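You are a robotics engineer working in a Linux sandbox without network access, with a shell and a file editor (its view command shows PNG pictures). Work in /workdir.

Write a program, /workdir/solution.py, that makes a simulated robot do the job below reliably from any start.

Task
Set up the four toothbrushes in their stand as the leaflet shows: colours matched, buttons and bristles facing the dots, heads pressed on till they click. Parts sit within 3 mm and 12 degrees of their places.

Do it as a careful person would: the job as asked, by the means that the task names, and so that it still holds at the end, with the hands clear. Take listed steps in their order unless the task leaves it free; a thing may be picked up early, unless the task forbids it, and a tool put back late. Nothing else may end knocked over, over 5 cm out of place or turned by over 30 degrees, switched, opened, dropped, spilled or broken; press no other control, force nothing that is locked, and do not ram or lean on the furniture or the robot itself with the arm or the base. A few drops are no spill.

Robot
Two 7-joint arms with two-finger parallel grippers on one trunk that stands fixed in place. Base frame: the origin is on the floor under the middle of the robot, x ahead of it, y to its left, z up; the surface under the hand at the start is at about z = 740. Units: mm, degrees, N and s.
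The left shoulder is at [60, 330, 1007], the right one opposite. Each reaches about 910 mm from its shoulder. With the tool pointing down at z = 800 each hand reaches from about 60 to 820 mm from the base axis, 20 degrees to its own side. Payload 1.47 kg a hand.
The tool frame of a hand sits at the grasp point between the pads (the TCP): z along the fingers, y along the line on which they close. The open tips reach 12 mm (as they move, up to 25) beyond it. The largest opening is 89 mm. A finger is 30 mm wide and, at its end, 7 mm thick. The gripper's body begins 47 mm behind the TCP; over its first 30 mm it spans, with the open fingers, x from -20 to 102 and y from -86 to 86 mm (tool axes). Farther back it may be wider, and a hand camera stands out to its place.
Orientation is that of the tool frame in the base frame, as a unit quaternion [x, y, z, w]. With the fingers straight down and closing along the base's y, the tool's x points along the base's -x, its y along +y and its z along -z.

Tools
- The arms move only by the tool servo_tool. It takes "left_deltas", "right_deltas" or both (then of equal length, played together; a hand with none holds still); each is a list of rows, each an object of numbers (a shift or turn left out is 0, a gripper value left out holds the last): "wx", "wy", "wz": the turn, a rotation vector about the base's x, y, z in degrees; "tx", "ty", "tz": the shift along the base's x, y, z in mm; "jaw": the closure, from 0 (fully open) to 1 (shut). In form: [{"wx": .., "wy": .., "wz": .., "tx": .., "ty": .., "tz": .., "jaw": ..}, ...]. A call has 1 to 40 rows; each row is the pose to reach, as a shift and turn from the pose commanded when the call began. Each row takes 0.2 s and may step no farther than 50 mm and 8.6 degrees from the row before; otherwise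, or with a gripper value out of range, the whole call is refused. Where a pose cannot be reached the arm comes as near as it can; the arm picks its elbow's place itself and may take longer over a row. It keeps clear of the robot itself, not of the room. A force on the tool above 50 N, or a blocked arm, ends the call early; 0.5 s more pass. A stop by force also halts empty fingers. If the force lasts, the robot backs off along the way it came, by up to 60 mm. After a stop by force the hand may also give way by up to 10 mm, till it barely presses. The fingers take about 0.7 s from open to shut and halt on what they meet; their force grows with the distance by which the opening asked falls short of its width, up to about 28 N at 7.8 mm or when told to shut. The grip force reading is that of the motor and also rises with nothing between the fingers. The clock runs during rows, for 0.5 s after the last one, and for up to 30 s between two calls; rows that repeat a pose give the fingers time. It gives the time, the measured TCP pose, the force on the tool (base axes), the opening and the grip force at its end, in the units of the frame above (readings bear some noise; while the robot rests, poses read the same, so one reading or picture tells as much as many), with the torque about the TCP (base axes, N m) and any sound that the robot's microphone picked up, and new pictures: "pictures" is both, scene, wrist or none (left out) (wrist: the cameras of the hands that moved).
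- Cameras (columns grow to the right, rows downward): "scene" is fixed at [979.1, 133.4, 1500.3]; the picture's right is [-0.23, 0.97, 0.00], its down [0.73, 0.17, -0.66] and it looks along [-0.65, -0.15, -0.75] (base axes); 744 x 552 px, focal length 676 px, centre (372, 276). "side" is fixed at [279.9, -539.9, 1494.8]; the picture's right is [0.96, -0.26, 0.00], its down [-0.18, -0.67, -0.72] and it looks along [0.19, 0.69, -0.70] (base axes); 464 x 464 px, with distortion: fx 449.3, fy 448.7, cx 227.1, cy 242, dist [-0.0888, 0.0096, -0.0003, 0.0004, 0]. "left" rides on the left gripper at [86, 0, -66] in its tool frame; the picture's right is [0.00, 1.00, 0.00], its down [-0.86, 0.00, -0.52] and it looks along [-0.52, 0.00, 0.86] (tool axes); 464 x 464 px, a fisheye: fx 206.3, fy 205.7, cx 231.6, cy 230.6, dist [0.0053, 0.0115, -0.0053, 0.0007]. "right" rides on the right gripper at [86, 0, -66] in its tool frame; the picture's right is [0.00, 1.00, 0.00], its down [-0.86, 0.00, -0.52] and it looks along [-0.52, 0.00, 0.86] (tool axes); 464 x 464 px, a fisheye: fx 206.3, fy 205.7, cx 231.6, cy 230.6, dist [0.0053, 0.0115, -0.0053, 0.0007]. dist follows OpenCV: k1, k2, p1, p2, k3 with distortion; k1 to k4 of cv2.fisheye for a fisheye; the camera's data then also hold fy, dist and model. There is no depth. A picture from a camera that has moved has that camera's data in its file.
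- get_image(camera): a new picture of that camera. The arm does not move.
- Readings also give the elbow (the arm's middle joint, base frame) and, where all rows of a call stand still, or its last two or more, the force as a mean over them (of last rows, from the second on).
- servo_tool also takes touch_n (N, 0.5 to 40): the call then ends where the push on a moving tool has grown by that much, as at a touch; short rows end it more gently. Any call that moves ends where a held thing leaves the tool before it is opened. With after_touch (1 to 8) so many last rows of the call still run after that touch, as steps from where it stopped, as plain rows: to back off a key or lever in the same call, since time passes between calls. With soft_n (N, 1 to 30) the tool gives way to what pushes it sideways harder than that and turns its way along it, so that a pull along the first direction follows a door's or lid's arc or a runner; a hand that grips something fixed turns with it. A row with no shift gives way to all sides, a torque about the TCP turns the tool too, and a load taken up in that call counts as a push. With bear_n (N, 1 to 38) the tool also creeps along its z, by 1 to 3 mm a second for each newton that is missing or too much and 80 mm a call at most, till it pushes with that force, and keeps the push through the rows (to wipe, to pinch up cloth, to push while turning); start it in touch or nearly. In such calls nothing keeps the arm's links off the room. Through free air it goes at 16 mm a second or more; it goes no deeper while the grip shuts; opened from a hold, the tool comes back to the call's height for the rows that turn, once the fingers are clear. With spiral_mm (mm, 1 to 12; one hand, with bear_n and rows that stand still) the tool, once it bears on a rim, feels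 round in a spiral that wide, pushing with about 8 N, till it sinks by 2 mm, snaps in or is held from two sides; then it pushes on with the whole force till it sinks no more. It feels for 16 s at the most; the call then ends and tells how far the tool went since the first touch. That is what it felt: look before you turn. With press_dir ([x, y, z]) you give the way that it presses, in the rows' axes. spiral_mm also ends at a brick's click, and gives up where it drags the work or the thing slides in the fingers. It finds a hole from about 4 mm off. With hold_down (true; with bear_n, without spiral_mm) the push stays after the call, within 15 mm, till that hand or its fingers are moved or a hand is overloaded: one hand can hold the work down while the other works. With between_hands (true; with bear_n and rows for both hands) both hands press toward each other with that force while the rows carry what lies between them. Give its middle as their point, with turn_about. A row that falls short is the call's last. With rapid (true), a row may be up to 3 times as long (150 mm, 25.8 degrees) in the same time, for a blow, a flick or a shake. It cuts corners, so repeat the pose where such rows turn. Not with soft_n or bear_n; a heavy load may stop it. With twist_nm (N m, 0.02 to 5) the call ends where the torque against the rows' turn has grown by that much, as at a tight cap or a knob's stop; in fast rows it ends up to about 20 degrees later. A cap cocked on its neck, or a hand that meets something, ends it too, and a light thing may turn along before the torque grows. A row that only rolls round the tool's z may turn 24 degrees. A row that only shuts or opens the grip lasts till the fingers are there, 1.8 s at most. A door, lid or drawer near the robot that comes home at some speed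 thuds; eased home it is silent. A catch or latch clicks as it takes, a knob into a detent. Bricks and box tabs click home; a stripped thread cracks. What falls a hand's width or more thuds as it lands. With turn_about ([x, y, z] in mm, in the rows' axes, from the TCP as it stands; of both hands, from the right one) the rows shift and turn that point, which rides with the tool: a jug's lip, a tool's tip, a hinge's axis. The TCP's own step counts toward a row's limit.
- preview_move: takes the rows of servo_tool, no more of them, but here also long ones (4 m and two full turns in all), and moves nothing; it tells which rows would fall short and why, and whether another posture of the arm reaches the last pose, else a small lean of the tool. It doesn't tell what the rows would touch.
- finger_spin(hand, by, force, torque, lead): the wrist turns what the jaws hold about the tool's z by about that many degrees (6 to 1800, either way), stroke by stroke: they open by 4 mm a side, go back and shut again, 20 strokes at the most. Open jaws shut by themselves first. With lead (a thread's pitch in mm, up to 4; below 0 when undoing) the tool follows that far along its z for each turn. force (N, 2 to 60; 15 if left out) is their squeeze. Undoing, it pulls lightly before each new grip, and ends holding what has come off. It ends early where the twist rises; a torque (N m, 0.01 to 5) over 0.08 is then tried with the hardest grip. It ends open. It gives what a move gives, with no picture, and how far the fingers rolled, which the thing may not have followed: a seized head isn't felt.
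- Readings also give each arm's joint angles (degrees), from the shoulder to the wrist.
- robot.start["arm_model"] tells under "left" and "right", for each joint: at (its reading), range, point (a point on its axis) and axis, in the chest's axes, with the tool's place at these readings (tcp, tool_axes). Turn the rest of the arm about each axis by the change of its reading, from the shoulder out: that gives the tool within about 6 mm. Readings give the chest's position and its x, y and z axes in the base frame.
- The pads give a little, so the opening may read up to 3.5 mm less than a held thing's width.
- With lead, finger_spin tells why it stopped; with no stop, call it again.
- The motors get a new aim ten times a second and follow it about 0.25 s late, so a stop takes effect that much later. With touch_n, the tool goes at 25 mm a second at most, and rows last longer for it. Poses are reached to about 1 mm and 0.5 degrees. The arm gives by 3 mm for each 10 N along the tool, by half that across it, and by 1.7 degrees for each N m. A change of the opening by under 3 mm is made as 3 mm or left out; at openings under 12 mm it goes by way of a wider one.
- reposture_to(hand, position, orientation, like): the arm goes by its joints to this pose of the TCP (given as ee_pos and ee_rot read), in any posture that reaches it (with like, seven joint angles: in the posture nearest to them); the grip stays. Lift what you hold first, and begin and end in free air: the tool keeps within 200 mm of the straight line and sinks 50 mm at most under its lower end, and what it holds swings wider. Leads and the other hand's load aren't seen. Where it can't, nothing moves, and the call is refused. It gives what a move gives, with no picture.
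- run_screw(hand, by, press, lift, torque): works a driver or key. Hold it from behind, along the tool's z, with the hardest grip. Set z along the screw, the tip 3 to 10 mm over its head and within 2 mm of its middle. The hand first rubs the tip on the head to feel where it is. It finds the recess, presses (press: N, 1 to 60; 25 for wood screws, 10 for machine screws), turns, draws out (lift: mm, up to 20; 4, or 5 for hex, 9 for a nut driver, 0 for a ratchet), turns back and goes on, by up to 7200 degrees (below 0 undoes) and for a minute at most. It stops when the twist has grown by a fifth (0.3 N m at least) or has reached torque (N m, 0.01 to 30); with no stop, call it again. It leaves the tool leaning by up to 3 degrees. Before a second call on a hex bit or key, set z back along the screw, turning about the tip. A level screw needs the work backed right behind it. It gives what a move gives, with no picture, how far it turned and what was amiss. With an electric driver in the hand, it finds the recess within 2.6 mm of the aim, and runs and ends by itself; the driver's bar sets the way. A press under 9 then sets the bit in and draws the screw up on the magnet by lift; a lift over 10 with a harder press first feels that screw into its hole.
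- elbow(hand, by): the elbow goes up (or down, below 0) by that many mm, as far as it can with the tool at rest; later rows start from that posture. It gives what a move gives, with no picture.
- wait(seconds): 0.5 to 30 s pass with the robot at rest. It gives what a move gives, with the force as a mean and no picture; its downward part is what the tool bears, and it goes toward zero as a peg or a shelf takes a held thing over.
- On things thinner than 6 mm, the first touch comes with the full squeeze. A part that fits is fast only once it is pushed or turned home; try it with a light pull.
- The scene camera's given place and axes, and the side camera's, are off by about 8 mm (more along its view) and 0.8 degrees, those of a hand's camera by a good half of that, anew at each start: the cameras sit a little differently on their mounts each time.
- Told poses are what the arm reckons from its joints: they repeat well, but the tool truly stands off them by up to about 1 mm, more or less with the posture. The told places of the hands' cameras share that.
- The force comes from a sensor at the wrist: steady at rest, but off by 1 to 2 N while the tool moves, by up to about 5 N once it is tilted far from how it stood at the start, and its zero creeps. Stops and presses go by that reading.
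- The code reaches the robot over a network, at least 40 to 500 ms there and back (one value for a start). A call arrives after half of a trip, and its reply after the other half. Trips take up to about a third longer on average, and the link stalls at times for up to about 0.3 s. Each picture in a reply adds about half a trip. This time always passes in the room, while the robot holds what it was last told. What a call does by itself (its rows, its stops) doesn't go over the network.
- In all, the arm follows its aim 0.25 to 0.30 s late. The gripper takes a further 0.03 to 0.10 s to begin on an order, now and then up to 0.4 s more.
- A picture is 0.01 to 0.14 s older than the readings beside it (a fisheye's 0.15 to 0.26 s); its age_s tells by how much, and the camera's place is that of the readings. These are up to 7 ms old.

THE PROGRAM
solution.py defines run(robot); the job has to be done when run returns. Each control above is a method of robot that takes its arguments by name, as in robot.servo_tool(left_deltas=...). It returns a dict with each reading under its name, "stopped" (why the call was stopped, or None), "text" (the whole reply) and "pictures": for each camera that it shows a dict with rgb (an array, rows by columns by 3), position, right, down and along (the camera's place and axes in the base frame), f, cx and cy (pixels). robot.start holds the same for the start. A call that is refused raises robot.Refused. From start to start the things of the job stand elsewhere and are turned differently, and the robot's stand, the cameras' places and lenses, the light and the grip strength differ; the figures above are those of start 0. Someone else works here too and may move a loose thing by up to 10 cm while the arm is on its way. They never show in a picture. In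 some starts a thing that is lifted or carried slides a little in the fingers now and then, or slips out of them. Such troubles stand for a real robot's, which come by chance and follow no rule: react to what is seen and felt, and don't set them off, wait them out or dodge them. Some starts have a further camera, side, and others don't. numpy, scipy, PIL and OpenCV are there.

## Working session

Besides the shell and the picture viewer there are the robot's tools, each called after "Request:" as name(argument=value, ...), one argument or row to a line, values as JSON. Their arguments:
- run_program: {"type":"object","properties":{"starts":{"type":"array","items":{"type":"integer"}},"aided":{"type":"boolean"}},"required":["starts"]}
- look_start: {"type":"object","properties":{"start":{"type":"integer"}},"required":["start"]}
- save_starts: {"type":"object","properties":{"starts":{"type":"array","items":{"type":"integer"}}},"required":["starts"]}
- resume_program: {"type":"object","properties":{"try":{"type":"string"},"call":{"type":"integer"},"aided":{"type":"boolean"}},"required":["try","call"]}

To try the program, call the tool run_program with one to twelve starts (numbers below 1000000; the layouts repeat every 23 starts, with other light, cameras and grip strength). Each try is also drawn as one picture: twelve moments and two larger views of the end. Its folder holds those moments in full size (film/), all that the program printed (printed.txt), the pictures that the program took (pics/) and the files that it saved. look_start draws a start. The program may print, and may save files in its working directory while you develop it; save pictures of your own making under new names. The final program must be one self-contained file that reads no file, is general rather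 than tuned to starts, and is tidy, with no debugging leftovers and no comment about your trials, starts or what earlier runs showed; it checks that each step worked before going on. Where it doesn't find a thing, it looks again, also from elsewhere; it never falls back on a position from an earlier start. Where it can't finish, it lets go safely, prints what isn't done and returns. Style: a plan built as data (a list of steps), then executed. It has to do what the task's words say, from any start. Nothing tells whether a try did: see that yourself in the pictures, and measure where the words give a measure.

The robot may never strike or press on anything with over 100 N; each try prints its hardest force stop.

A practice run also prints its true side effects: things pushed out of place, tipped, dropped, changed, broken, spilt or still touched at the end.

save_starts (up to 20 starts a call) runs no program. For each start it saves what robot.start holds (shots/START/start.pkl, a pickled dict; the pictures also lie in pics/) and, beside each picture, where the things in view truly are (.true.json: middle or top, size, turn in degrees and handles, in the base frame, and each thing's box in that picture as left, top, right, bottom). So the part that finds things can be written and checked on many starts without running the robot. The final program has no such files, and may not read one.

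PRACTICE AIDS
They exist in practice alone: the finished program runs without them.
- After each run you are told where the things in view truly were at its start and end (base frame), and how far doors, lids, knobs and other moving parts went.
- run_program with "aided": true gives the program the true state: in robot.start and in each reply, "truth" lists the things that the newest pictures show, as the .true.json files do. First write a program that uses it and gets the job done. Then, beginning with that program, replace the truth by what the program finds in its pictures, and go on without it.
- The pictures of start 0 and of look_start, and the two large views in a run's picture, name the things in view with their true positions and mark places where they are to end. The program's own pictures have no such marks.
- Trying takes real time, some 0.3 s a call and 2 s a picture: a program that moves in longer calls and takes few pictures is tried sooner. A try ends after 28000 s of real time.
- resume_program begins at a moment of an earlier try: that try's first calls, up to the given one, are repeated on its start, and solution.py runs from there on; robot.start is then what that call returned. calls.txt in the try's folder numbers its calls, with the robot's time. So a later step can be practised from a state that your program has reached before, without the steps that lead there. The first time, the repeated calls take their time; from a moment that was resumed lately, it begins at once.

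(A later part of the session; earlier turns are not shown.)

```bash
cd /workdir && cat src/e_calib.py src/f_plan.py src/g_arm.py
```

```text
# ------------------------------------------------------------------ calibrating a hand's camera

def dot_sightings(view, stand, colours):
    """Where a view shows the middles of the dots: (colour, pixel) pairs."""
    sightings = []
    for mark, colour in zip(DOTS, colours):
        guess = stand @ pose(mark)
        if view.sample(view.free(), apply(guess, oval(0, 11))).min() > .9:
            found = fit([Piece(COLOURED, oval(0, DOT_RADIUS))], printed(colour),
                        guess, [view], (5, 5, 0, 0, 0, 0))
            if found.match > .5:
                sightings.append((colour, view.project(found.pose[:3, 3])))
    return sightings


def finger_sightings(view):
    """Where a view shows the two fingertips: (point in the room, pixel) pairs."""
    def dark(rgb):
        value = blur(rgb.max(-1), .6)
        return ramp(value / np.percentile(value, 85), .6, .35)

    sightings = []
    for side in (1, -1):
        finger = [Piece(COLOURED, box((-30, 0), (2.2 * side, 7.75 * side), (-36, 0))),
                  Piece(COLOURED, box((-29.4, -.6), (0, 3 * side), (-36, -1.65))),
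                  Piece(COLOURED, box((-24.15, -5.85), (7 * side, 13.6 * side), (-36, -12))),
                  Piece(UNSURE, box((0, 1), (-14 * side, 24 * side), (-50, -23)), X),
                  Piece(UNSURE, box((-31, 0), (-side, 20 * side), (-50, -32)), X)]
        tip = view.tool @ pose((15, side * view.gap / 2, tip_reach(view.gap)))
        found = fit(finger, dark, tip, [view], (0, 6, 8, 0, 0, 0), hiding=None, stages=(4, 4, 3, 2, 1, .5, 0, 0, 0))
        if found.match > .7:
            sightings.append((tip[:3, 3], view.project(found.pose[:3, 3])))
    return sightings


def calibrate(eye, views, stand, colours, zone):
    """Find the camera's pose on the tool and its colour cast from views of the stand's dots.

    Gives the stand's pose, or None if the views don't agree on it.
    """
    def errors(values):
        eye.mount = eye.told @ pose(values[:3]) @ turn(values[3:6])
        place = stand @ upright(values[6:9], values[9])
        misses = [(view.project(apply(place, mark)) - pixel) / .4 for view, mark, pixel in dots]
        misses += [(view.project(tip) - pixel) / .3 for view, tip, pixel in tips]
        return np.r_[np.ravel(misses), values[:3] / 6, values[3:6], values[6:] / 30]

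    values = np.zeros(10)
    rough = [search_stand([view], zone, stand[2, 3]) for view in views]
    for _ in range(2):
        tips = [(view, *sighting) for view in views for sighting in finger_sightings(view)]
        dots = [(view, DOTS[colours.index(colour)], pixel) for view, found in zip(views, rough) if found
                for colour, pixel in dot_sightings(view, *found)]
        values = least_squares(errors, values, loss='soft_l1').x
        misses = abs(errors(values))
        rough = [(stand @ upright(values[6:9], values[9]), colours)] * len(views)
    if len(dots) < 12 or len(tips) < 4 or np.median(misses) > 1:
        return None
    stand = rough[0][0]
    white = np.median([view.sample(view.rgb, apply(stand, mark - 14 * X + 20 * Y)) for view, mark, _ in dots], 0)
    eye.gain *= white.mean() / white
    return stand


# ---------------------------------------------------------------------------- reach and free room

UPPER_ARM, FOREARM, FOREARM_BEND, WRIST_BACK, WRIST_ASIDE = 297.7, 351.2, 12.75, 247, 76
BOARD = 752                                 # the rough height of the work board
TIP = 25                                    # how far nearly shut fingers reach beyond the TCP


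def posture(tools, shoulder):
    """The arm's stretch and its wrist's bend, twist and roll at tool poses, with the elbow up."""
    x, y, z, tcp = np.moveaxis(tools[..., :3, :], -1, 0)
    flange = forearm = tcp - WRIST_BACK * z - shoulder
    for _ in range(4):
        aside = unit(dot(forearm, z)[..., None] * z - forearm)
        wrist = flange + WRIST_ASIDE * aside
        stretch, along, left = norm(wrist, axis=-1), unit(wrist), unit(np.cross(Z, wrist))
        cosine = (FOREARM ** 2 + stretch ** 2 - UPPER_ARM ** 2) / (2 * FOREARM * stretch)
        drop = (np.arccos(np.clip(cosine, -1, 1)) + np.radians(FOREARM_BEND))[..., None]
        forearm = along * np.cos(drop) - np.cross(along, left) * np.sin(drop)
    bend, twist = np.degrees(np.arccos(np.clip([dot(forearm, z), dot(unit(np.cross(forearm, z)), left)], -1, 1)))
    roll = np.degrees(np.arctan2(dot(aside, y) * np.sign(shoulder[1]), dot(aside, x))) % 360
    return stretch, bend, twist, roll


def strain(tools, arm, rolling=True):
    """How near tool poses come to the arm's limits: 0 at ease, 1 at a limit."""
    stretch, bend, twist, roll = posture(tools, arm.shoulder)
    return np.max([0 * roll, (stretch - 570) / 60, (340 - stretch) / 60, (50 - bend) / 25, (bend - 125) / 25,
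                   (twist - 50) / 40, rolling * (abs(roll - 165) - 125) / 30], 0)


def placed(frame, balls):
    """Balls (x, y, z, radius) carried along by a frame."""
    return np.c_[apply(frame, balls[:, :3]), balls[:, 3]]


class Room:
    """What the gripper has to keep clear of: balls, a floor, and a slope that rises beyond far."""

    def __init__(self, balls, floor, far):
        self.balls, self.floor, self.far = balls, floor, far

    def clearance(self, tools, gap, load=None):
        """The least distance of the gripper and its load (balls) from things, and from the floor."""
        boxes = gripper_boxes(gap)
        tcps = tools[:, :3, 3]
        balls = self.balls[norm(self.balls[:, None, :2] - tcps[:, :2], axis=-1).min(1) < 220]
        balls = np.vstack([balls, (0, 0, 0, 0)])
        local = ((balls[:, :3] - tcps[:, None]) @ tools[:, :3, :3]).astype(np.float32)
        apart = [norm(local - np.clip(local, low, high), axis=-1) for low, high in boxes.astype(np.float32)]
        own = np.c_[np.vstack([box(*zip(*corners)) for corners in boxes]), np.zeros(8 * len(boxes))]
        if load is not None:
            apart += [norm(local - ball[:3], axis=-1) - ball[3] for ball in load]
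            own = np.vstack([own, load])
        points = own[:, :3] @ tools[:, :3, :3].transpose(0, 2, 1) + tcps[:, None]
        slope = .8 * (self.far - points[..., 0]) + .6 * (points[..., 2] - BOARD) - own[:, 3]
        things = np.minimum((np.min(apart, 0) - balls[:, 3]).min(1), slope.min(1))
        return things, (points[..., 2] - self.floor - own[:, 3]).min(1)


# ------------------------------------------------------------------------------ choosing grasps

TILTS = np.arange(-56, 57, 8)
# tool: its pose in the part's frame; goal: where the part goes; final: whether that is its seat
Grasp = namedtuple('Grasp', 'cost arm spin hold tool goal final')


@functools.cache
def holds(kind):
    """The ways to hold a part, as tool poses before any spin about its axis, and their costs.

    The pads stay parallel to the axis. The fingers' end crosses it at an edge height, so far
    off the middle of their width, and the tool may tilt about the line on which they close.
    """
    tools, costs = [], []
    for tilt, (rank, edge), offset in itertools.product(TILTS, enumerate(kind.edges), (0, -6, 6)):
        edge += kind.edge_rise * abs(tilt)
        tools.append(pose(Z * edge) @ turn(Y * tilt) @ turn(X * 180) @ pose((offset, 0, -TIP)))
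        costs.append(abs(tilt) / 12 + (tilt / 24) ** 4 + abs(offset) / 6 + .6 * rank)
    return np.array(tools), np.array(costs)


def stances(part, frame, arm, room, gap):
    """The cost of each spin and hold for a hand that comes straight down on a part's pose."""
    shapes, costs = holds(type(part))
    tools = frame @ np.array([turn(Z * spin) for spin in SPINS])[:, None] @ shapes
    effort = np.maximum(strain(tools, arm), strain(pose(Z * part.rise) @ tools, arm))
    possible = (effort < 1) & (abs(tools[..., 2, 1]) < .2) & (tools[..., 2, 2] < -.5)
    cost = np.full(effort.shape, np.inf)
    if possible.any():
        things, floor = room.clearance(tools[possible], gap)
        cost[possible] = np.where((things > 1) & (floor > .5), 16 * ramp(things, 15, 0) ** 3 + ramp(floor, 3, 0), np.inf)
    return cost + 4 * effort ** 2 + costs


def best_grasp(part, goal, taking, giving, final=True):
    """The cheapest grasp, from each arm's stances at the part and at its goal."""
    apart = abs(wrap(SPINS[:, None] - SPINS))
    pairing = np.where(apart == 0, part.spin_costs, np.inf) if part.keyed else apart / 180
    grasps = []
    for arm in taking:
        cost = taking[arm][:, None] + giving[arm] + pairing[..., None]
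        take, give, hold = np.unravel_index(cost.argmin(), cost.shape)
        grasps.append(Grasp(cost.min(), arm, take, hold, turn(Z * SPINS[take]) @ holds(type(part))[0][hold],
                            goal @ turn(Z * (SPINS[give] - SPINS[take])), final))
    return min(grasps, key=lambda grasp: grasp.cost)


def choose_grasp(part, taking, seat, arms, room, rests):
    """The grasp by which a part gets to its seat, given the stances in which it can be taken.

    Where no single grasp serves, it leads to one of the resting places, turned as needed.
    """
    giving = {arm: stances(part, seat, arm, room, part.release) for arm in arms}
    best = best_grasp(part, seat, taking, giving)
    for rest in rests() if best.cost > 60 else ():
        passing = {arm: stances(part, rest, arm, room, part.opening) for arm in arms}
        for index, spin in enumerate(SPINS if part.keyed else [0]):
            turned = {arm: np.roll(cost, -index, 0) for arm, cost in passing.items()}
            first = best_grasp(part, rest @ turn(Z * spin), taking, turned, final=False)
            cost = first.cost + best_grasp(part, seat, turned, giving).cost + 20
            if cost < best.cost:
                best = first._replace(cost=cost)
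    return best


# -------------------------------------------------------------------------------- choosing ways

DOWN = turn(Y * 180)
MARGIN = 20                                 # kept free on the way across


def as_stance(tool):
    """A tool pose as position, swing away from straight down (two numbers) and heading."""
    axis = np.cross(-Z, tool[:3, 2])
    swing = unit(axis) * np.degrees(np.arccos(np.clip(-tool[2, 2], -1, 1)))
    return np.r_[tool[:3, 3], swing[:2], yaw_of(turn(-swing) @ tool @ DOWN)]


def as_tools(stances):
    tools = np.tile(np.eye(4), (len(stances), 1, 1))
    swing = Rotation.from_rotvec(np.c_[stances[:, 3:5], 0 * stances[:, 5]], degrees=True)
    heading = Rotation.from_rotvec(np.outer(stances[:, 5], Z), degrees=True)
    tools[:, :3, :3], tools[:, :3, 3] = (swing * heading).as_matrix() @ DOWN[:3, :3], stances[:, :3]
    return tools


def through(corners, stride):
    """Tool poses along straight legs between stances, a stride or 8 degrees apart at most."""
    legs = []
    for first, last in zip(corners, corners[1:]):
        change = last - first
        count = np.ceil(max(norm(change[:3]) / stride, (norm(change[3:5]) + abs(change[5])) / 8, 1e-3))
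        legs.append(np.linspace(first, last, int(count) + 1)[1:])
    return as_tools(np.vstack(legs))


def choose_way(arm, goal, room, gap, load):
    """Corners of the lowest clear way to a tool pose (up, across, down), after how far it lacks room.

    High up the arm reaches less far, so the tool may have to swing outward on the way.
    """
    first, last = as_stance(arm.aim), as_stance(goal)

    def raised(stance, height, ease):
        outward = unit(np.cross(stance[:3] - arm.shoulder, Z))
        return np.r_[stance[:2], max(height, stance[2]), stance[3:5] + ease * outward[:2], stance[5]]

    def spare(tools):
        things, floor = room.clearance(tools, gap, load)
        return np.minimum(things, floor - 10).min()

    def fault(corners):
        legs = [through(leg, 20) for leg in zip(corners, corners[1:])]
        effort = strain(np.vstack(legs), arm, rolling=False).max()
        if effort > allowed:
            return 1000 + effort
        return max(0, *(margin - spare(leg) for margin, leg in zip(margins, legs)))

    allowed = max(1.15, strain(np.array([arm.aim, goal]), arm, rolling=False).max() + .05)
    margins = min(MARGIN, spare(arm.aim[None]) - 1), MARGIN, min(MARGIN, spare(goal[None]) - 1)
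    unwinding = arm.sign * (posture(goal, arm.shoulder)[3] - arm.roll)
    last[5] = first[5] + unwinding + wrap(last[5] - first[5] - unwinding)
    best = np.inf, None
    for rise, ease in sorted(itertools.product(range(0, 260, 20), (0, 12, 24, 36)), key=lambda way: way[0] + 3 * way[1]):
        height = min(first[2], last[2]) + rise
        corners = [first, raised(first, height, ease), raised(last, height, ease), last]
        best = min(best, (fault(corners), corners), key=lambda item: item[0])
        if best[0] == 0:
            break
    return best
# ---------------------------------------------------------------------------------------- an arm

ARM_STIFFNESS = 1.3                         # N for each mm by which the aim lies beyond the tool
TOOL_GIVE = .03                             # mm for each N that the readings don't show


class Arm:
    """Moves one arm and keeps track of its readings and of what it holds."""

    def __init__(self, robot, side):
        self.robot, self.side, self.eye = robot, side, Eye(robot.start, side)
        self.shoulder = np.add(robot.start['chest position'], robot.start['arm_model'][side]['point'][1])
        self.sign = np.sign(self.shoulder[1])
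        self.home = upright((400, 430 * self.sign, 1060), 70 * self.sign) @ DOWN
        self.load = self.grip = None        # the part in the hand, and its pose in the tool frame
        self.held_gap = 0                   # the gap at which it was taken
        self.clicked = False
        self.read(robot.start)
        self.aim = self.tool

    def read(self, reading):
        self.reading, self.tool = reading, tool_pose(reading, self.side)
        self.gap, self.force = reading[self.side + '_finger_gap'], np.array(reading[self.side + '_wrist_force'])
        self.joints, self.elbow = reading[self.side + '_joint angles'], np.array(reading[self.side + '_elbow'])
        self.roll = self.joints[6] + 180
        self.clicked |= any(sound in str(reading.get('heard')) for sound in ('snap', 'click'))

    @property
    def held(self):
        """The pose of the part in the hand."""
        return self.tool @ self.grip

    @property
    def slack(self):
        return self.reading[self.side + '_gripper_force'] < 3 or 'left the tool' in self.reading['text']

    @property
    def twisted(self):
        """Whether the shoulder has wound itself toward the ends of its joints."""
        return max(abs(self.joints[0]), abs(self.joints[2])) > 120

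    def rows(self, tools, gap=None):
        jaw = {} if gap is None else dict(jaw=float(np.clip(1 - gap / FULL_GAP, 0, 1)))
        changes = [np.r_[tool[:3, 3] - self.aim[:3, 3], rotvec(tool @ inv(self.aim))] for tool in tools]
        return [dict(zip(('tx', 'ty', 'tz', 'wx', 'wy', 'wz'), change.tolist()), **jaw) for change in changes]

    def follow(self, tools, gap=None, rest=0, look=False, touch=None):
        """Pass through tool poses and rest for some rows. Tells whether a touch ended the move."""
        tools = [*tools] + [tools[-1]] * rest
        while tools:
            count = 40 if sum(norm(rotvec(b @ inv(a))) for a, b in zip([self.aim] + tools, tools)) < 170 else 20
            batch, tools = tools[:count], tools[count:]
            options = {self.side + '_deltas': self.rows(batch, gap)}
            if touch:
                options['touch_n'] = touch
            if look and not tools:
                options['pictures'] = 'wrist'
            self.read(self.robot.servo_tool(**options))
            stopped = self.reading['stopped']
            short = differ(self.tool, batch[-1], 3 + norm(self.force), 3 + norm(self.force) / 5)
            self.aim = self.tool if stopped or short else batch[-1]
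            if self.load and (self.slack or abs(self.gap - self.held_gap) > 2.2):
                raise Slip(f'the {self.load} has slipped in the fingers')
            if stopped and touch:
                return True
            if stopped or differ(self.aim, batch[-1], 8, 5):
                raise Mishap(f'the {self.side} arm did not get through')
        return False

    def tighten(self):
        """Shut the fingers anew after a slip. Tells whether they still have the part."""
        load, self.load = self.load, None
        for _ in range(4):
            self.follow([self.aim], gap=0, rest=3)
            if not self.slack:
                break
        if self.gap > 2.5:
            self.load, self.held_gap = load, self.gap
        return self.load is not None

    def move(self, goal, stride=30, **options):
        """Go straight to a nearby pose."""
        first, last = as_stance(self.aim), as_stance(goal)
        last[5] = first[5] + wrap(last[5] - first[5])
        return self.follow(through([first, last], stride), **options)

    def shift(self, change, **options):
        return self.move(pose(change) @ self.aim, **options)

    def raise_elbow(self):
        """Keep the elbow up, where the planning takes it to be."""
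        left = unit(np.cross(Z, apply(self.tool, -WRIST_BACK * Z) - self.shoulder))
        for _ in range(4):
            height = self.elbow[2]
            if abs((self.elbow - self.shoulder) @ left) > 75:
                self.read(self.robot.elbow(hand=self.side, by=100))
                self.aim = self.tool
            if self.elbow[2] < height + 1:
                break

    def untwist(self):
        """Take the posture that has the same elbow and the shoulder turned the other way."""
        swing, lift, twist, *rest = self.joints
        self.read(self.robot.reposture_to(hand=self.side, position=self.reading[self.side + '_ee_pos'],
                                          orientation=self.reading[self.side + '_ee_rot'],
                                          like=[wrap(swing + 180), -lift, wrap(twist + 180), *rest]))
        self.aim = self.tool

    def travel(self, goal, room, gap=None, look=False):
        """Go to a pose by a clear way."""
        self.raise_elbow()
        load = placed(self.grip, self.load.balls) if self.load else None
        corners = choose_way(self, goal, room, max(self.gap, gap or 0), load)[1]
        legs = [through(leg, 42) for leg in zip(corners, corners[1:]) if norm(leg[1] - leg[0]) > .01]
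        self.follow([tool for leg in legs for tool in (*leg, leg[-1])] + [goal], gap, rest=2 * look, look=look)
        return self.view() if look else None

    def view(self):
        view = View(self.reading, self.eye)
        if self.load:
            view.held = [apply(view.tool @ self.grip, outline(self.load.pieces))]
        return view

    def home_in(self, goal, heights):
        """Come down in stages over a pose of the tool, making up for the arm's lag.

        The last stage is the only one that should end at a touch. Tells whether one did.
        """
        lag = (self.aim - self.tool)[:3, 3] * (1, 1, 0)
        for height in heights:
            if self.move(pose(lag + Z * height) @ goal, stride=3, touch=3):
                return True
            lag = lag + (goal - self.tool)[:3, 3] * (.8, .8, 0)
        return False

    def press(self, limit, depth):
        """Push straight down till something clicks, that force is met or that depth; then ease off."""
        start, idle, drift = self.tool, self.force[2], np.zeros(3)
        for _ in range(20):
            missing = limit + idle - self.force[2]
            if self.clicked or missing < 0 or start[2, 3] - self.tool[2, 3] > depth:
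                break
            error = (start - self.tool)[:3, 3] * (1, 1, 0)
            drift = .7 * drift + .4 * error
            self.shift(error * .8 + drift - Z * np.clip(missing / ARM_STIFFNESS + .5, 1, 4), stride=2)
        self.move(pose(self.tool[:3, 3] + Z * max(0, self.force[2] - idle) * TOOL_GIVE, self.aim[:3, :3]), stride=6)

    def vantage(self, point, roll, offset, room):
        """A reachable, clear pose that has a point at about that offset in the tool frame."""
        outward = unit((point - self.shoulder) * (1, 1, 0))
        facing = upright(point, np.degrees(np.arctan2(outward[1], outward[0])) + roll * self.sign) @ DOWN
        tool = facing @ pose(np.multiply(offset, (-1, -self.sign, -1)))
        shifts = sorted(itertools.product(range(-200, 400, 20), range(0, 160, 20)), key=lambda s: abs(s[0]) + s[1])
        tools = np.array([pose(Z * up - outward * back) @ tool for back, up in shifts])
        good = (strain(tools, self) < .9) & (room.clearance(tools, FULL_GAP)[0] > 25)
        return tools[good.argmax()]

    def aimed_at(self, point, offsets, side, tilts):
        """Poses that have a point at one of the offsets in the tool frame, and their costs.

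        They are cheap if they are upright, easily reached and have the camera on a given side;
        the longer that vector, the more it counts.
        """
        outward = unit(np.cross(point - self.shoulder, Z))
        tools = np.array([pose(point) @ turn(outward * tilt) @ turn(Z * spin) @ DOWN for tilt in tilts for spin in SPINS])
        tools = (tools[:, None] @ np.array([pose(-np.array(offset)) for offset in offsets])).reshape(-1, 4, 4)
        sights = (tools @ self.eye.mount)[:, :3, 3] - point
        effort, roll = strain(tools, self), posture(tools, self.shoulder)[3]
        cost = 2 * effort ** 2 + abs(roll - self.roll) / 360 + norm(sights, axis=1) / 80 - unit(sights) @ side
        return tools, np.where(effort < 1, cost + (1 + tools[:, 2, 2]) * 10, np.inf)

    def viewpoint(self, point, side, room):
        """A reachable, clear pose from which the camera sees a point from close by, and its cost."""
        tools, cost = self.aimed_at(point, box((-60, -20, 20, 60), (-40, 0, 40), (60, 95, 130, 170)), 10 * side, range(0, 37, 12))
        for chunk in np.array_split(np.argsort(cost), 80):
            things, floor = room.clearance(tools[chunk], max(self.gap, 50))
            for index in chunk[(things > 25) & (floor > 60)]:
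                return tools[index], cost[index]
        return None, np.inf
```

```bash
cd /workdir && cat src/h_scene.py
```

```text
# ----------------------------------------------------------------------------- what stands where

ZONE = ((280, 900), (-460, 460))            # the part of the table that is searched, in x and y


class Scene:
    """The stand and the parts, as last seen. A part in a hand, or a lost one, has no pose."""

    def __init__(self, stand, colours):
        self.stand, self.colours = stand, colours
        self.board = stand[2, 3] - STAND_SIZE[2]
        self.parts = [kind(colour) for kind in (Handle, Ring) for colour in colours] + [Head('teal') for _ in colours]
        self.supplied = np.zeros((0, 4))    # balls for the pegs that the parts stood on
        self.far = 0                        # beyond this, the leaflet may stand

    def known(self, *but):
        return [part for part in self.parts if part.pose is not None and part not in but]

    def in_slot(self, slot, kind=Part):
        return [part for part in self.parts if part.slot == slot and isinstance(part, kind)]

    def room(self, *but):
        balls = np.vstack([placed(self.stand, STAND_BALLS)] + [placed(p.pose, p.balls) for p in self.known(*but)])
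        self.far = max(self.far, balls[:, 0].max() + 35)
        return Room(balls, self.board, self.far)

    def seat(self, part, slot):
        """The pose in which a part belongs: in a hole, or on the handle that stands there."""
        seat = self.stand @ pose(HOLES[slot] + Z * part.seat)
        if not isinstance(part, Handle):
            seat[:3, 3] = apply(self.in_slot(slot, Handle)[0].pose, Z * (part.seat - Handle.seat))
        return seat

    def rests(self, part):
        """Free places on the board, amid the other things, where a part can be set down."""
        balls = np.vstack([self.room(part).balls, self.supplied])
        grid = level_grid(ZONE, self.board, 15).reshape(-1, 3)
        border = cv2.convexHull(self.supplied[:, :2].astype(np.float32))
        grid = grid[[cv2.pointPolygonTest(border, tuple(point[:2]), True) > 0 for point in grid]]
        free = (norm(grid[:, None, :2] - balls[:, :2], axis=-1) - balls[:, 3]).min(1)
        rests = []
        for point in grid[np.argsort(-free)][:max(1, (free > 30).sum())]:
            if all(norm(point - rest[:3, 3]) > 70 for rest in rests):
                rests.append(upright(point, 180))
        return rests[:5]

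    def hiding(self, point, *but, stand=True):
        """For each view, the bodies that may hide a point; with no point, all of them."""
        bodies = [apply(part.pose, outline(part.pieces)) for part in self.known(*but)]
        bodies += [apply(self.stand, block) for block in STAND_BLOCKS if stand]

        def nearer(view):
            eye = view.camera[:2, 3]
            reach = np.inf if point is None else norm(point[:2] - eye)
            return [body for body in bodies if norm(body.mean(0)[:2] - eye) < reach] + view.held
        return nearer

    def find(self, part, views, fallen):
        """Search the views for a part: as it is supplied, or wherever it may have come to lie."""
        standing = [resting(part.key, pose(), 0)]
        places = [(self.board + part.perch, standing)]
        if fallen:
            places += [(level, attitudes) for level in (self.board, self.board - BOARD_HEIGHT)
                       for attitudes in (standing, part.lying)]
        hiding = self.hiding(None, part, stand=isinstance(part, Ring))
        for _, guess in candidates(part, views, ZONE, places, hiding)[:4]:
            found = identify(part, guess, views, self.hiding(guess[:3, 3], part))
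            taken = any(norm(apply(found.pose, part.key) - apply(other.pose, other.key)) < 12 for other in self.known(part))
            if found.match > part.least_match and not taken:
                part.pose = found.pose
                return True
        return False

    def find_in_slot(self, part, slot, view):
        """Whether a part that has slipped over its seat has dropped into it."""
        for height in part.stops:
            part.pose, part.slot, part.done = pose(Z * height) @ self.seat(part, slot), slot, {'put'}
            if self.confirm(part, view):
                return True
        part.pose, part.slot, part.done = None, None, set()
        return False

    def measure(self, part, views, first=False):
        """Refine a part's pose from close by. Tells whether it is there; if not, it counts as lost."""
        hiding = self.hiding(apply(part.pose, part.key), part, stand=part.pose[2, 3] < self.board + 9)
        pivot, guess = pose(Z * part.middle), part.pose
        doubt = np.array((2, 2, .7, 0, 0, 6) if lean_of(guess) < 45 else (1, 2, 3, 4, 2, 10))
        if first:
            guess = fit(part.body, part.feature, guess, views, doubt * (2, 2, 0, 1, 1, 0), hiding, part.stages, pivot).pose
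        doubt[5] *= part.turn_shows(guess, views)
        found = fit(part.pieces, part.feature, guess, views, doubt, hiding, (1.5, 1, .5, 0, 0, 0), pivot)
        if part.shows(found) and norm((found.pose - part.pose)[:3, 3]) < 10:
            part.pose = found.pose
        else:
            part.lose()
        return part.pose is not None

    def front_shows(self, part, view):
        """Whether the white of a handle's button, or the colour of a head's tufts, is where it should be."""
        front, below = Evidence([view], part.feature).at(apply(part.pose, [part.front, part.front - 28 * Z]))
        return part.turn_shows(part.pose, [view]) and abs(front - below) > .4

    def measure_front(self, part, view):
        """Refine a part's pose, finding anew how it is turned if need be. Tells whether its front shows."""
        if self.measure(part, [view], first=True) and not self.front_shows(part, view):
            part.pose = best_spin(part.pieces, part.feature, part.pose, [view], self.hiding(part.pose[:3, 3], part))
            self.measure(part, [view])
        return part.pose is not None and self.front_shows(part, view)

    def measure_stand(self, views):
        """Refine the stand's pose from close by. Tells whether it is there."""
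        found = fit(STAND_TOP, printed(*COLOURS), self.stand, views, (2, 2, .7, 0, 0, 1),
                    self.hiding(None, stand=False), (2, 1, .5, 0, 0, 0))
        there = found.match > .4 and not differ(found.pose, self.stand, 6, 3)
        if there:
            self.place_stand(found.pose)
        return there

    def place_stand(self, stand):
        for part in self.known():
            if part.slot is not None:
                part.pose = stand @ inv(self.stand) @ part.pose
        self.stand = stand

    def measure_handle(self, slot, views):
        """Refine the place of a handle in the stand. Tells whether it is there."""
        handle = self.in_slot(slot, Handle)[0]
        pieces = RINGED_HANDLE if self.in_slot(slot, Ring) else SEATED_HANDLE
        hiding = self.hiding(handle.pose[:3, 3], *self.in_slot(slot), stand=False)
        found = fit(pieces, handle.feature, handle.pose, views, (2, 2, .7, 0, 0, 0), hiding, (1.5, 1, .5, 0, 0, 0))
        there = handle.shows(found) and not differ(found.pose, self.seat(handle, slot), 7, 25)
        if there:
            handle.pose = found.pose
        return there

    def ring_shows(self, ring, view):
        """Whether a ring's colour shows round the collar of its handle."""
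        toward = unit((view.camera - ring.pose)[:3, 3] * (1, 1, 0))
        points = [ring.pose[:3, 3] + Z * RING_HEIGHT + apply(turn(Z * angle), 7.5 * toward) for angle in (-40, 0, 40)]
        return Evidence([view], ring.feature).at(np.array(points)).mean() > .5

    def measure_head(self, head, view):
        """Refine the pose of a head on its handle. Tells whether it is there."""
        hiding = self.hiding(head.pose[:3, 3], *self.in_slot(head.slot), stand=False)
        doubt = (1.5, 1.5, .7, .5, .5, 6 * head.turn_shows(head.pose, [view]))
        found = fit(HEAD, head.feature, head.pose, [view], doubt, hiding, (1, .5, 0, 0, 0, 0))
        there = head.shows(found) and not differ(found.pose, head.pose, 7, 30)
        if there:
            head.pose = found.pose
        return there

    def confirm(self, part, view):
        """Whether a view shows a part in its slot."""
        if isinstance(part, Handle):
            return self.measure_handle(part.slot, [view])
        return self.ring_shows(part, view) if isinstance(part, Ring) else self.measure_head(part, view)
```

```bash
cd /workdir && cat src/i_job.py
```

```text
# --------------------------------------------------------------------------------------- the job

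Step = namedtuple('Step', 'action kind slot')
ATTEMPTS, TAPS, CLICK_FORCE, ASKEW = 8, 10, 45, 6
OVERVIEWS = [(600, 0), (650, -100), (560, 120), (700, 0)]
# how far toward the arm's own side of the stand to look, the wrist's roll, where the tool frame
# has that point, and the gap of the fingers
SURVEY = [(0, 30, (-190, 0, 190), 89), (0, 60, (-20, -50, 165), 89), (0, 170, (50, -30, 160), 15),
          (0, 100, (20, 40, 170), 45), (170, 25, (-130, 0, 170), 89)]
SEARCH = [(40, (-60, 0, 200)), (40, (-40, 110, 200)), (130, (0, -60, 200))]


def make_plan(scene):
    """Handles, rings, heads; each from the far end of the row, so the hands work toward the robot."""
    slots = np.argsort(-apply(scene.stand, HOLES)[:, 0]).tolist()
    stages = [(Handle, ['put']), (Ring, ['put']), (Head, ['put', 'face', 'click'])]
    return [Step(action, kind, slot) for kind, actions in stages for slot in slots for action in actions]


class Job:
    def __init__(self, robot):
        self.robot, self.arms = robot, [Arm(robot, side) for side in ('left', 'right')]
        self.arm, self.scene = self.arms[0], None
        self.grasp = self.origin = None     # how the part in the hand was taken, and from where

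    # ---- looking round

    def room(self, wary=False):
        """The known things; to be wary of unknown ones, with a floor at the height of a handle."""
        room = self.scene.room() if self.scene else Room(np.zeros((0, 4)), BOARD, 800)
        if wary or not self.scene:
            room.floor += SHAFT_TOP
        return room

    def use(self, arm):
        """Work with one arm; the other waits at its side."""
        for other in self.arms:
            if (other is not arm or other.twisted) and differ(other.aim, other.home, 5, 5):
                other.travel(other.home, self.room(wary=True))
            if other.twisted:
                other.untwist()
        self.arm = arm or self.arm
        return arm

    def look_at(self, point, roll, offset, gap=None):
        arm, room = self.arm, self.room(wary=True)
        return arm.travel(arm.vantage(np.array(point, float), roll, offset, room), room, gap, look=True)

    def look_from(self, point, side):
        """A close view of a point from a side, by the hand that gets it best."""
        room = self.room()
        options = {arm: arm.viewpoint(point, unit(side), room) for arm in self.arms}
        arm = min(options, key=lambda arm: options[arm][1] + .7 * (arm is not self.arm))
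        if np.isinf(options[arm][1]):
            raise Mishap('neither camera gets there')
        return self.use(arm).travel(options[arm][0], room, 50, look=True)

    def first_sight(self):
        """The stand's rough pose and its colours."""
        height = BOARD + STAND_SIZE[2]
        for arm, place in itertools.product(self.arms, OVERVIEWS):
            self.use(arm)
            found = search_stand([self.look_at((*place, height), 40, (0, 0, 270), FULL_GAP)], ZONE, height)
            if found:
                return found
        raise Mishap('the stand is not to be seen')

    def survey(self):
        """Find the stand, calibrate both cameras on it and find the parts."""
        stand, colours = self.first_sight()
        views = []
        for arm in self.arms:
            self.use(arm)
            for _ in range(3):
                own = [self.look_at(stand[:3, 3] + Y * aside * arm.sign, *vantage) for aside, *vantage in SURVEY]
                fitted = calibrate(arm.eye, own, stand, colours, ZONE)
                found = fitted is not None and search_stand(own, ZONE, fitted[2, 3])
                if found:
                    break
                stand, colours = search_stand(own[-2:], ZONE, stand[2, 3]) or (stand, colours)
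            else:
                raise Mishap(f'the {arm.side} camera cannot be calibrated')
            stand, colours = found
            views += own
        scene = self.scene = Scene(stand, colours)
        scene.measure_stand(own[1:4])
        for part in scene.parts:
            scene.find(part, views, fallen=False)
        scene.supplied = np.array([(*part.pose[:3, 3], 14) for part in scene.known()])

    def search(self, part, slot):
        """Look for a part where it was last, then all over the board, with either hand."""
        seat = self.scene.seat(part, slot)
        if norm(part.last_seen[:2] - seat[:2, 3]) < 15:
            if self.scene.find_in_slot(part, slot, self.look_from(apply(seat, part.key), seat[:3, 0] + 1.5 * Z)):
                return
        middle = self.scene.supplied[:, :3].mean(0)
        for point in [part.last_seen] + [middle + shift for shift in (0 * X, -170 * Y, 170 * Y, -150 * X)]:
            point = np.r_[point[:2], self.scene.board]
            self.use(min(self.arms, key=lambda arm: norm(point - arm.shoulder) - 90 * (arm is self.arm)))
            if self.scene.find(part, [self.look_at(point, *vantage, FULL_GAP) for vantage in SEARCH], fallen=True):
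                return

    def find_stand(self):
        """Find the stand again, with whatever is in the hand."""
        scene = self.scene
        views = []
        for vantage in SEARCH:
            views.append(self.look_at(scene.stand[:3, 3], *vantage))
            found = search_stand(views, ZONE, scene.stand[2, 3], lambda view: view.held, scene.colours)
            if found:
                scene.place_stand(found[0])
            if scene.measure_stand(views):
                return
        raise Mishap('the stand is not to be seen')

    def doubt_slot(self, slot):
        """After a surprise at a slot, find the stand again and forget what no longer shows there."""
        if self.arm.load:
            self.put_aside()
        self.find_stand()
        missing = False
        for part in self.scene.in_slot(slot):
            missing = missing or not self.scene.confirm(part, self.look_from(apply(part.pose, part.key), 2 * Z - X))
            if missing:
                part.lose()

    # ---- taking a part

    def choose(self, part, slot, taking=None):
        scene = self.scene
        room = scene.room(part, *scene.in_slot(slot))
        taking = taking or {arm: stances(part, part.pose, arm, room, part.opening) + (arm is not self.arm)
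                            for arm in self.arms}
        return choose_grasp(part, taking, scene.seat(part, slot), self.arms, room, lambda: scene.rests(part))

    def pick_part(self, step):
        """The loose part for a step, if one is needed; of the heads, the one that is easiest to bring."""
        loose = [part for part in self.scene.parts if isinstance(part, step.kind) and part.slot is None
                 and (step.kind is Head or part.colour == self.scene.colours[step.slot])]
        for part in loose:
            if part.pose is None:
                self.search(part, step.slot)
            if part.slot is not None:
                return None
        seen = [part for part in loose if part.pose is not None]
        if not seen:
            raise Mishap(f'the {loose[0]} is not to be seen')
        return min(seen, key=lambda part: self.choose(part, step.slot).cost) if len(seen) > 1 else seen[0]

    def read_front(self, part):
        """Look at a standing part from its front, to know well how it is turned."""
        for _ in range(2):
            view = self.look_from(apply(part.pose, part.front), part.pose[:3, 0] + .7 * Z)
            if self.scene.measure_front(part, view):
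                return
            if part.pose is None:
                raise Mishap(f'the {part} is not where it was')

    def close_on(self, part, grasp):
        """Come down on a part, measuring it on the way, and shut the fingers on it."""
        scene, arm = self.scene, self.use(grasp.arm)
        views = [arm.travel(pose(Z * part.rise) @ part.pose @ grasp.tool, self.room(), part.opening, look=True)]
        if not scene.measure(part, views, first=True):
            raise Mishap(f'the {part} is not where it was')
        arm.move(pose(Z * (part.rise - 8)) @ part.pose @ grasp.tool)
        if arm.move(part.pose @ grasp.tool, stride=5, touch=6, rest=2, look=True):
            part.lose()
            raise Mishap(f'the fingers met something on the way to the {part}')
        if not scene.measure(part, views + [arm.view()]):
            raise Mishap(f'the {part} is not between the fingers')
        miss = apply(inv(arm.tool), apply(part.pose, grasp.tool[:3, 3])) * (.5, 1, .5)
        if norm(miss) > .6:
            arm.shift(arm.tool[:3, :3] @ miss)
        arm.follow([arm.aim], gap=0, rest=2)
        grip = inv(arm.tool) @ part.pose
        grip[1, 3] -= apply(grip, Z * part.edges[0])[1]
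        self.origin = part.pose
        part.lose()
        if not .72 * part.width < arm.gap < 1.15 * part.width:
            raise Mishap(f'the fingers did not close on the {part}')
        arm.load, arm.grip, arm.held_gap, self.grasp = part, grip, arm.gap, grasp._replace(tool=inv(grip))

    def take(self, part, slot):
        if part.keyed and lean_of(part.pose) < 45:
            self.read_front(part)
        grasp = self.choose(part, slot)
        if np.isinf(grasp.cost):
            part.lose()
            raise Mishap(f'no grasp brings the {part} to its place')
        self.close_on(part, grasp)
        self.arm.shift(Z * (part.lead + 10), stride=15)

    # ---- putting it in its place

    def measure_grip(self, view):
        """Find how the part lies in the hand now, starting from how it was taken."""
        arm, part = self.arm, self.arm.load
        pivot = turn(Z * SPINS[self.grasp.spin]) @ pose(Z * (part.edges[0] + 5))
        found = fit(part.pieces, part.feature, view.tool @ inv(self.grasp.tool), [view], part.play_in_hand,
                    stages=(1.5, .7, .4, 0, 0, 0), pivot=pivot)
        arm.grip = inv(view.tool) @ found.pose
        view.held = [apply(found.pose, outline(part.pieces))]

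    def line_up(self, part, slot):
        """Bring the held part over its seat, measuring both on the way. Gives the seat's pose."""
        arm, scene = self.arm, self.scene
        spin = turn(Z * wrap(yaw_of(self.grasp.goal) - yaw_of(scene.stand)))
        views = []
        for height in (32, 10):
            over = pose(Z * (part.lead + height)) @ scene.seat(part, slot) @ spin @ inv(arm.grip)
            if views:
                arm.move(over, stride=12, rest=2, look=True)
            else:
                arm.travel(over, self.room(), look=True)
            views.append(arm.view())
            self.measure_grip(views[-1])
            if not (scene.measure_stand(views) if isinstance(part, Handle) else scene.measure_handle(slot, views)):
                before = scene.stand
                arm.shift(Z * 20)
                self.find_stand()
                if not differ(scene.stand, before, 4, 2):
                    self.doubt_slot(slot)
                raise Mishap(f'the seat of the {part} is not where it was')
        return scene.seat(part, slot) @ spin

    def feel_in(self, part, seat):
        """Lower the held part till it is past the rim; after a miss, try the likeliest place left."""
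        arm = self.arm
        offsets = level_grid(((-4, 4.1), (-4, 4.1)), 0, .2)
        sight = unit((arm.tool @ arm.eye.mount - seat)[:3, 3] * (1, 1, 0))
        chance = (1 + (offsets @ sight / 1.2) ** 2 + (offsets @ np.cross(Z, sight) / .7) ** 2) ** -2.5
        for _ in range(TAPS):
            best = offsets.reshape(-1, 3)[blur(chance, part.play / .4).argmax()]
            arm.home_in(pose(best) @ seat @ inv(arm.grip), (part.rim + 5, part.rim + 2.5, -3))
            landed = (arm.held - seat)[:3, 3]
            if landed[2] < part.rim - 3.5:
                if landed[2] > part.stops[0] + 2:
                    arm.press(part.push, landed[2] - (part.stops[0] or -3))
                if (arm.held - seat)[2, 3] < part.stops[0] + 4.5:
                    return True
            chance = chance * (.03 + ramp(norm(offsets - landed * (1, 1, 0), axis=-1) / part.play, .7, 1.3))
            arm.shift(Z * (part.rim + 6 - (arm.held - seat)[2, 3]))
        return False

    def let_go(self):
        """Open the fingers a little and draw them off upward."""
        arm, part = self.arm, self.arm.load
        part.pose, arm.load = upright(arm.held[:3, 3], yaw_of(arm.held)), None
        arm.follow([arm.aim], gap=arm.held_gap + part.release - part.width, rest=1)
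        arm.shift(Z * part.rise, stride=20, rest=2, look=True)
        return arm.view()

    def set_down(self, rest):
        """Lower the held part onto a place till it stands."""
        arm = self.arm
        if differ(arm.held, pose(Z * (arm.held - rest)[2, 3]) @ rest, 5, 10):
            arm.travel(pose(Z * 30) @ rest @ inv(arm.grip), self.room())
        with contextlib.suppress(Slip):
            arm.move(pose(Z * -45) @ rest @ inv(arm.grip), stride=3, touch=2)
        arm.grip = inv(arm.tool) @ rest
        self.let_go()

    def as_held(self):
        """Stances in which only the present grasp is possible."""
        cost = np.full((len(SPINS), len(holds(type(self.arm.load))[1])), np.inf)
        cost[self.grasp.spin, self.grasp.hold] = 0
        return {self.arm: cost}

    def put_aside(self):
        """Stand the held part on a free place on the board."""
        arm, part, room = self.arm, self.arm.load, self.scene.room()
        rests = [rest @ turn(Z * spin) for rest in self.scene.rests(part) for spin in (0, 45, -45, 90, -90, 180)]
        grasps = [best_grasp(part, rest, self.as_held(), {arm: stances(part, rest, arm, room, part.opening)})
                  for rest in rests]
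        self.set_down(min(grasps, key=lambda grasp: grasp.cost).goal)

    def give(self, slot):
        arm, part, scene = self.arm, self.arm.load, self.scene
        grasp = self.choose(part, slot, self.as_held())
        if np.isinf(grasp.cost):
            return self.put_aside()
        self.grasp = grasp._replace(tool=self.grasp.tool)
        if not grasp.final:
            return self.set_down(grasp.goal)
        seat = self.line_up(part, slot)
        arm.clicked = False
        if not self.feel_in(part, seat):
            arm.shift(Z * (part.lead - part.rim + 10))
            self.put_aside()
            raise Mishap(f'the {part} does not go on')
        view = self.let_go()
        part.slot, part.done = slot, {'put', 'face', 'click'} if arm.clicked else {'put'}
        if not scene.confirm(part, view):
            self.doubt_slot(slot)

    # ---- the steps

    def put(self, step):
        """Bring a loose part to its slot."""
        if not self.arm.load and (part := self.pick_part(step)):
            self.take(part, step.slot)
        if self.arm.load:
            self.give(step.slot)

    def face(self, step):
        """See that a head's bristles face the dots; if not, twist it on its shaft.

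        The handle turns along until its hole stops it, so the twist goes that much too far and back.
        """
        scene = self.scene
        head = scene.in_slot(step.slot, Head)[0]
        if not scene.measure_head(head, self.look_from(apply(head.pose, TUFTS), head.pose[:3, 0] + 1.5 * Z)):
            return self.doubt_slot(step.slot)
        askew = wrap(yaw_of(head.pose) - yaw_of(scene.stand))
        if abs(askew) < ASKEW:
            return head.done.add('face')
        spins = [-askew - HOLE_PLAY * np.sign(askew), -askew]
        room = scene.room(*scene.in_slot(step.slot))
        ends = [{arm: stances(head, head.pose @ turn(Z * spin), arm, room, head.opening) for arm in self.arms}
                for spin in (0, spins[0])]
        grasp = best_grasp(head, head.pose, *ends)
        if np.isinf(grasp.cost):
            raise Mishap(f'no grasp turns the {head}')
        self.close_on(head, grasp)
        start = self.arm.aim @ self.arm.grip
        for spin in spins:
            self.arm.move(start @ turn(Z * spin) @ inv(self.arm.grip), rest=1)
        self.let_go()
        head.slot, head.done = step.slot, {'put'}

    def click(self, step):
        """Press a head home with the tips of the shut fingers."""
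        scene = self.scene
        head = scene.in_slot(step.slot, Head)[0]
        tip, options = Z * tip_reach(0), []
        for arm in self.arms:
            tools, cost = arm.aimed_at(apply(head.pose, Z * (HEAD_HEIGHT + 15)), [tip], 3 * head.pose[:3, 0], range(0, 25, 3))
            cost += 40 * (1 + tools[:, 2, 2]) + 1.5 * (arm is not self.arm)
            options.append((cost.min(), arm, tools[cost.argmin()]))
        _, arm, over = min(options, key=lambda option: option[0])
        if not scene.measure_head(head, self.use(arm).travel(over, self.room(), head.opening, look=True)):
            return self.doubt_slot(step.slot)
        arm.follow([arm.aim], gap=0, rest=1)
        arm.clicked = False
        if not arm.home_in(pose(apply(head.pose, Z * HEAD_HEIGHT), over[:3, :3]) @ pose(-tip), (8, 4, -6)):
            raise Mishap(f'the fingers have missed the {head}')
        before = arm.tool
        arm.press(CLICK_FORCE, head.rim)
        head.pose = pose(Z * (arm.tool - before)[2, 3]) @ head.pose
        arm.shift(Z * 18, stride=9)
        arm.follow([arm.aim], gap=head.opening, rest=3, look=True)
        there = scene.measure_head(head, arm.view())
        if not there or not (arm.clicked or (head.pose - scene.seat(head, step.slot))[2, 3] < 1.5):
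            raise Mishap(f'the {head} has not clicked')
        head.done.add('click')

    def is_done(self, step):
        return any(step.action in part.done for part in self.scene.in_slot(step.slot, step.kind))

    def recover(self, mishap):
        """After a mishap, free the hand of a part that has slipped and lift it clear."""
        arm, part = self.arm, self.arm.load
        if part and isinstance(mishap, Slip):
            part.last_seen = arm.held[:3, 3]
            if arm.tighten():
                arm.grip = arm.grip @ pose(-Z * (part.lead + 10))
                if norm(part.last_seen[:2] - self.origin[:2, 3]) < 5:
                    self.set_down(self.origin)
                else:
                    self.put_aside()
        if not arm.load and arm.gap < 30:
            arm.follow([arm.aim], gap=36)
        if self.room().clearance(arm.tool[None], arm.gap)[0][0] < 25 or arm.tool[2, 3] < BOARD + 100:
            arm.shift(Z * 60, stride=15)

    def attempt(self, action, *details):
        """Do something, and recover if it goes wrong."""
        for _ in range(3):
            try:
                return action(*details)
            except (Mishap, self.robot.Refused) as mishap:
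                print(mishap)
                action, details = self.recover, [mishap]

    def carry_out(self, plan):
        """Always take the first step that is still open. One that keeps failing ends its slot."""
        attempts, given_up = dict.fromkeys(plan, 0), set()
        while step := next((step for step in plan if step.slot not in given_up and not self.is_done(step)), None):
            attempts[step] += 1
            if attempts[step] <= ATTEMPTS:
                self.attempt(getattr(self, step.action), step)
                continue
            given_up.add(step.slot)
            if self.arm.load:
                self.attempt(self.put_aside)
            if self.arm.load:
                return


def run(robot):
    job = Job(robot)
    job.survey()
    plan = make_plan(job.scene)
    job.carry_out(plan)
    job.use(None)
    for step in plan:
        if not job.is_done(step):
            print('not done:', step.action, step.kind.__name__.lower(), job.scene.colours[step.slot])
```

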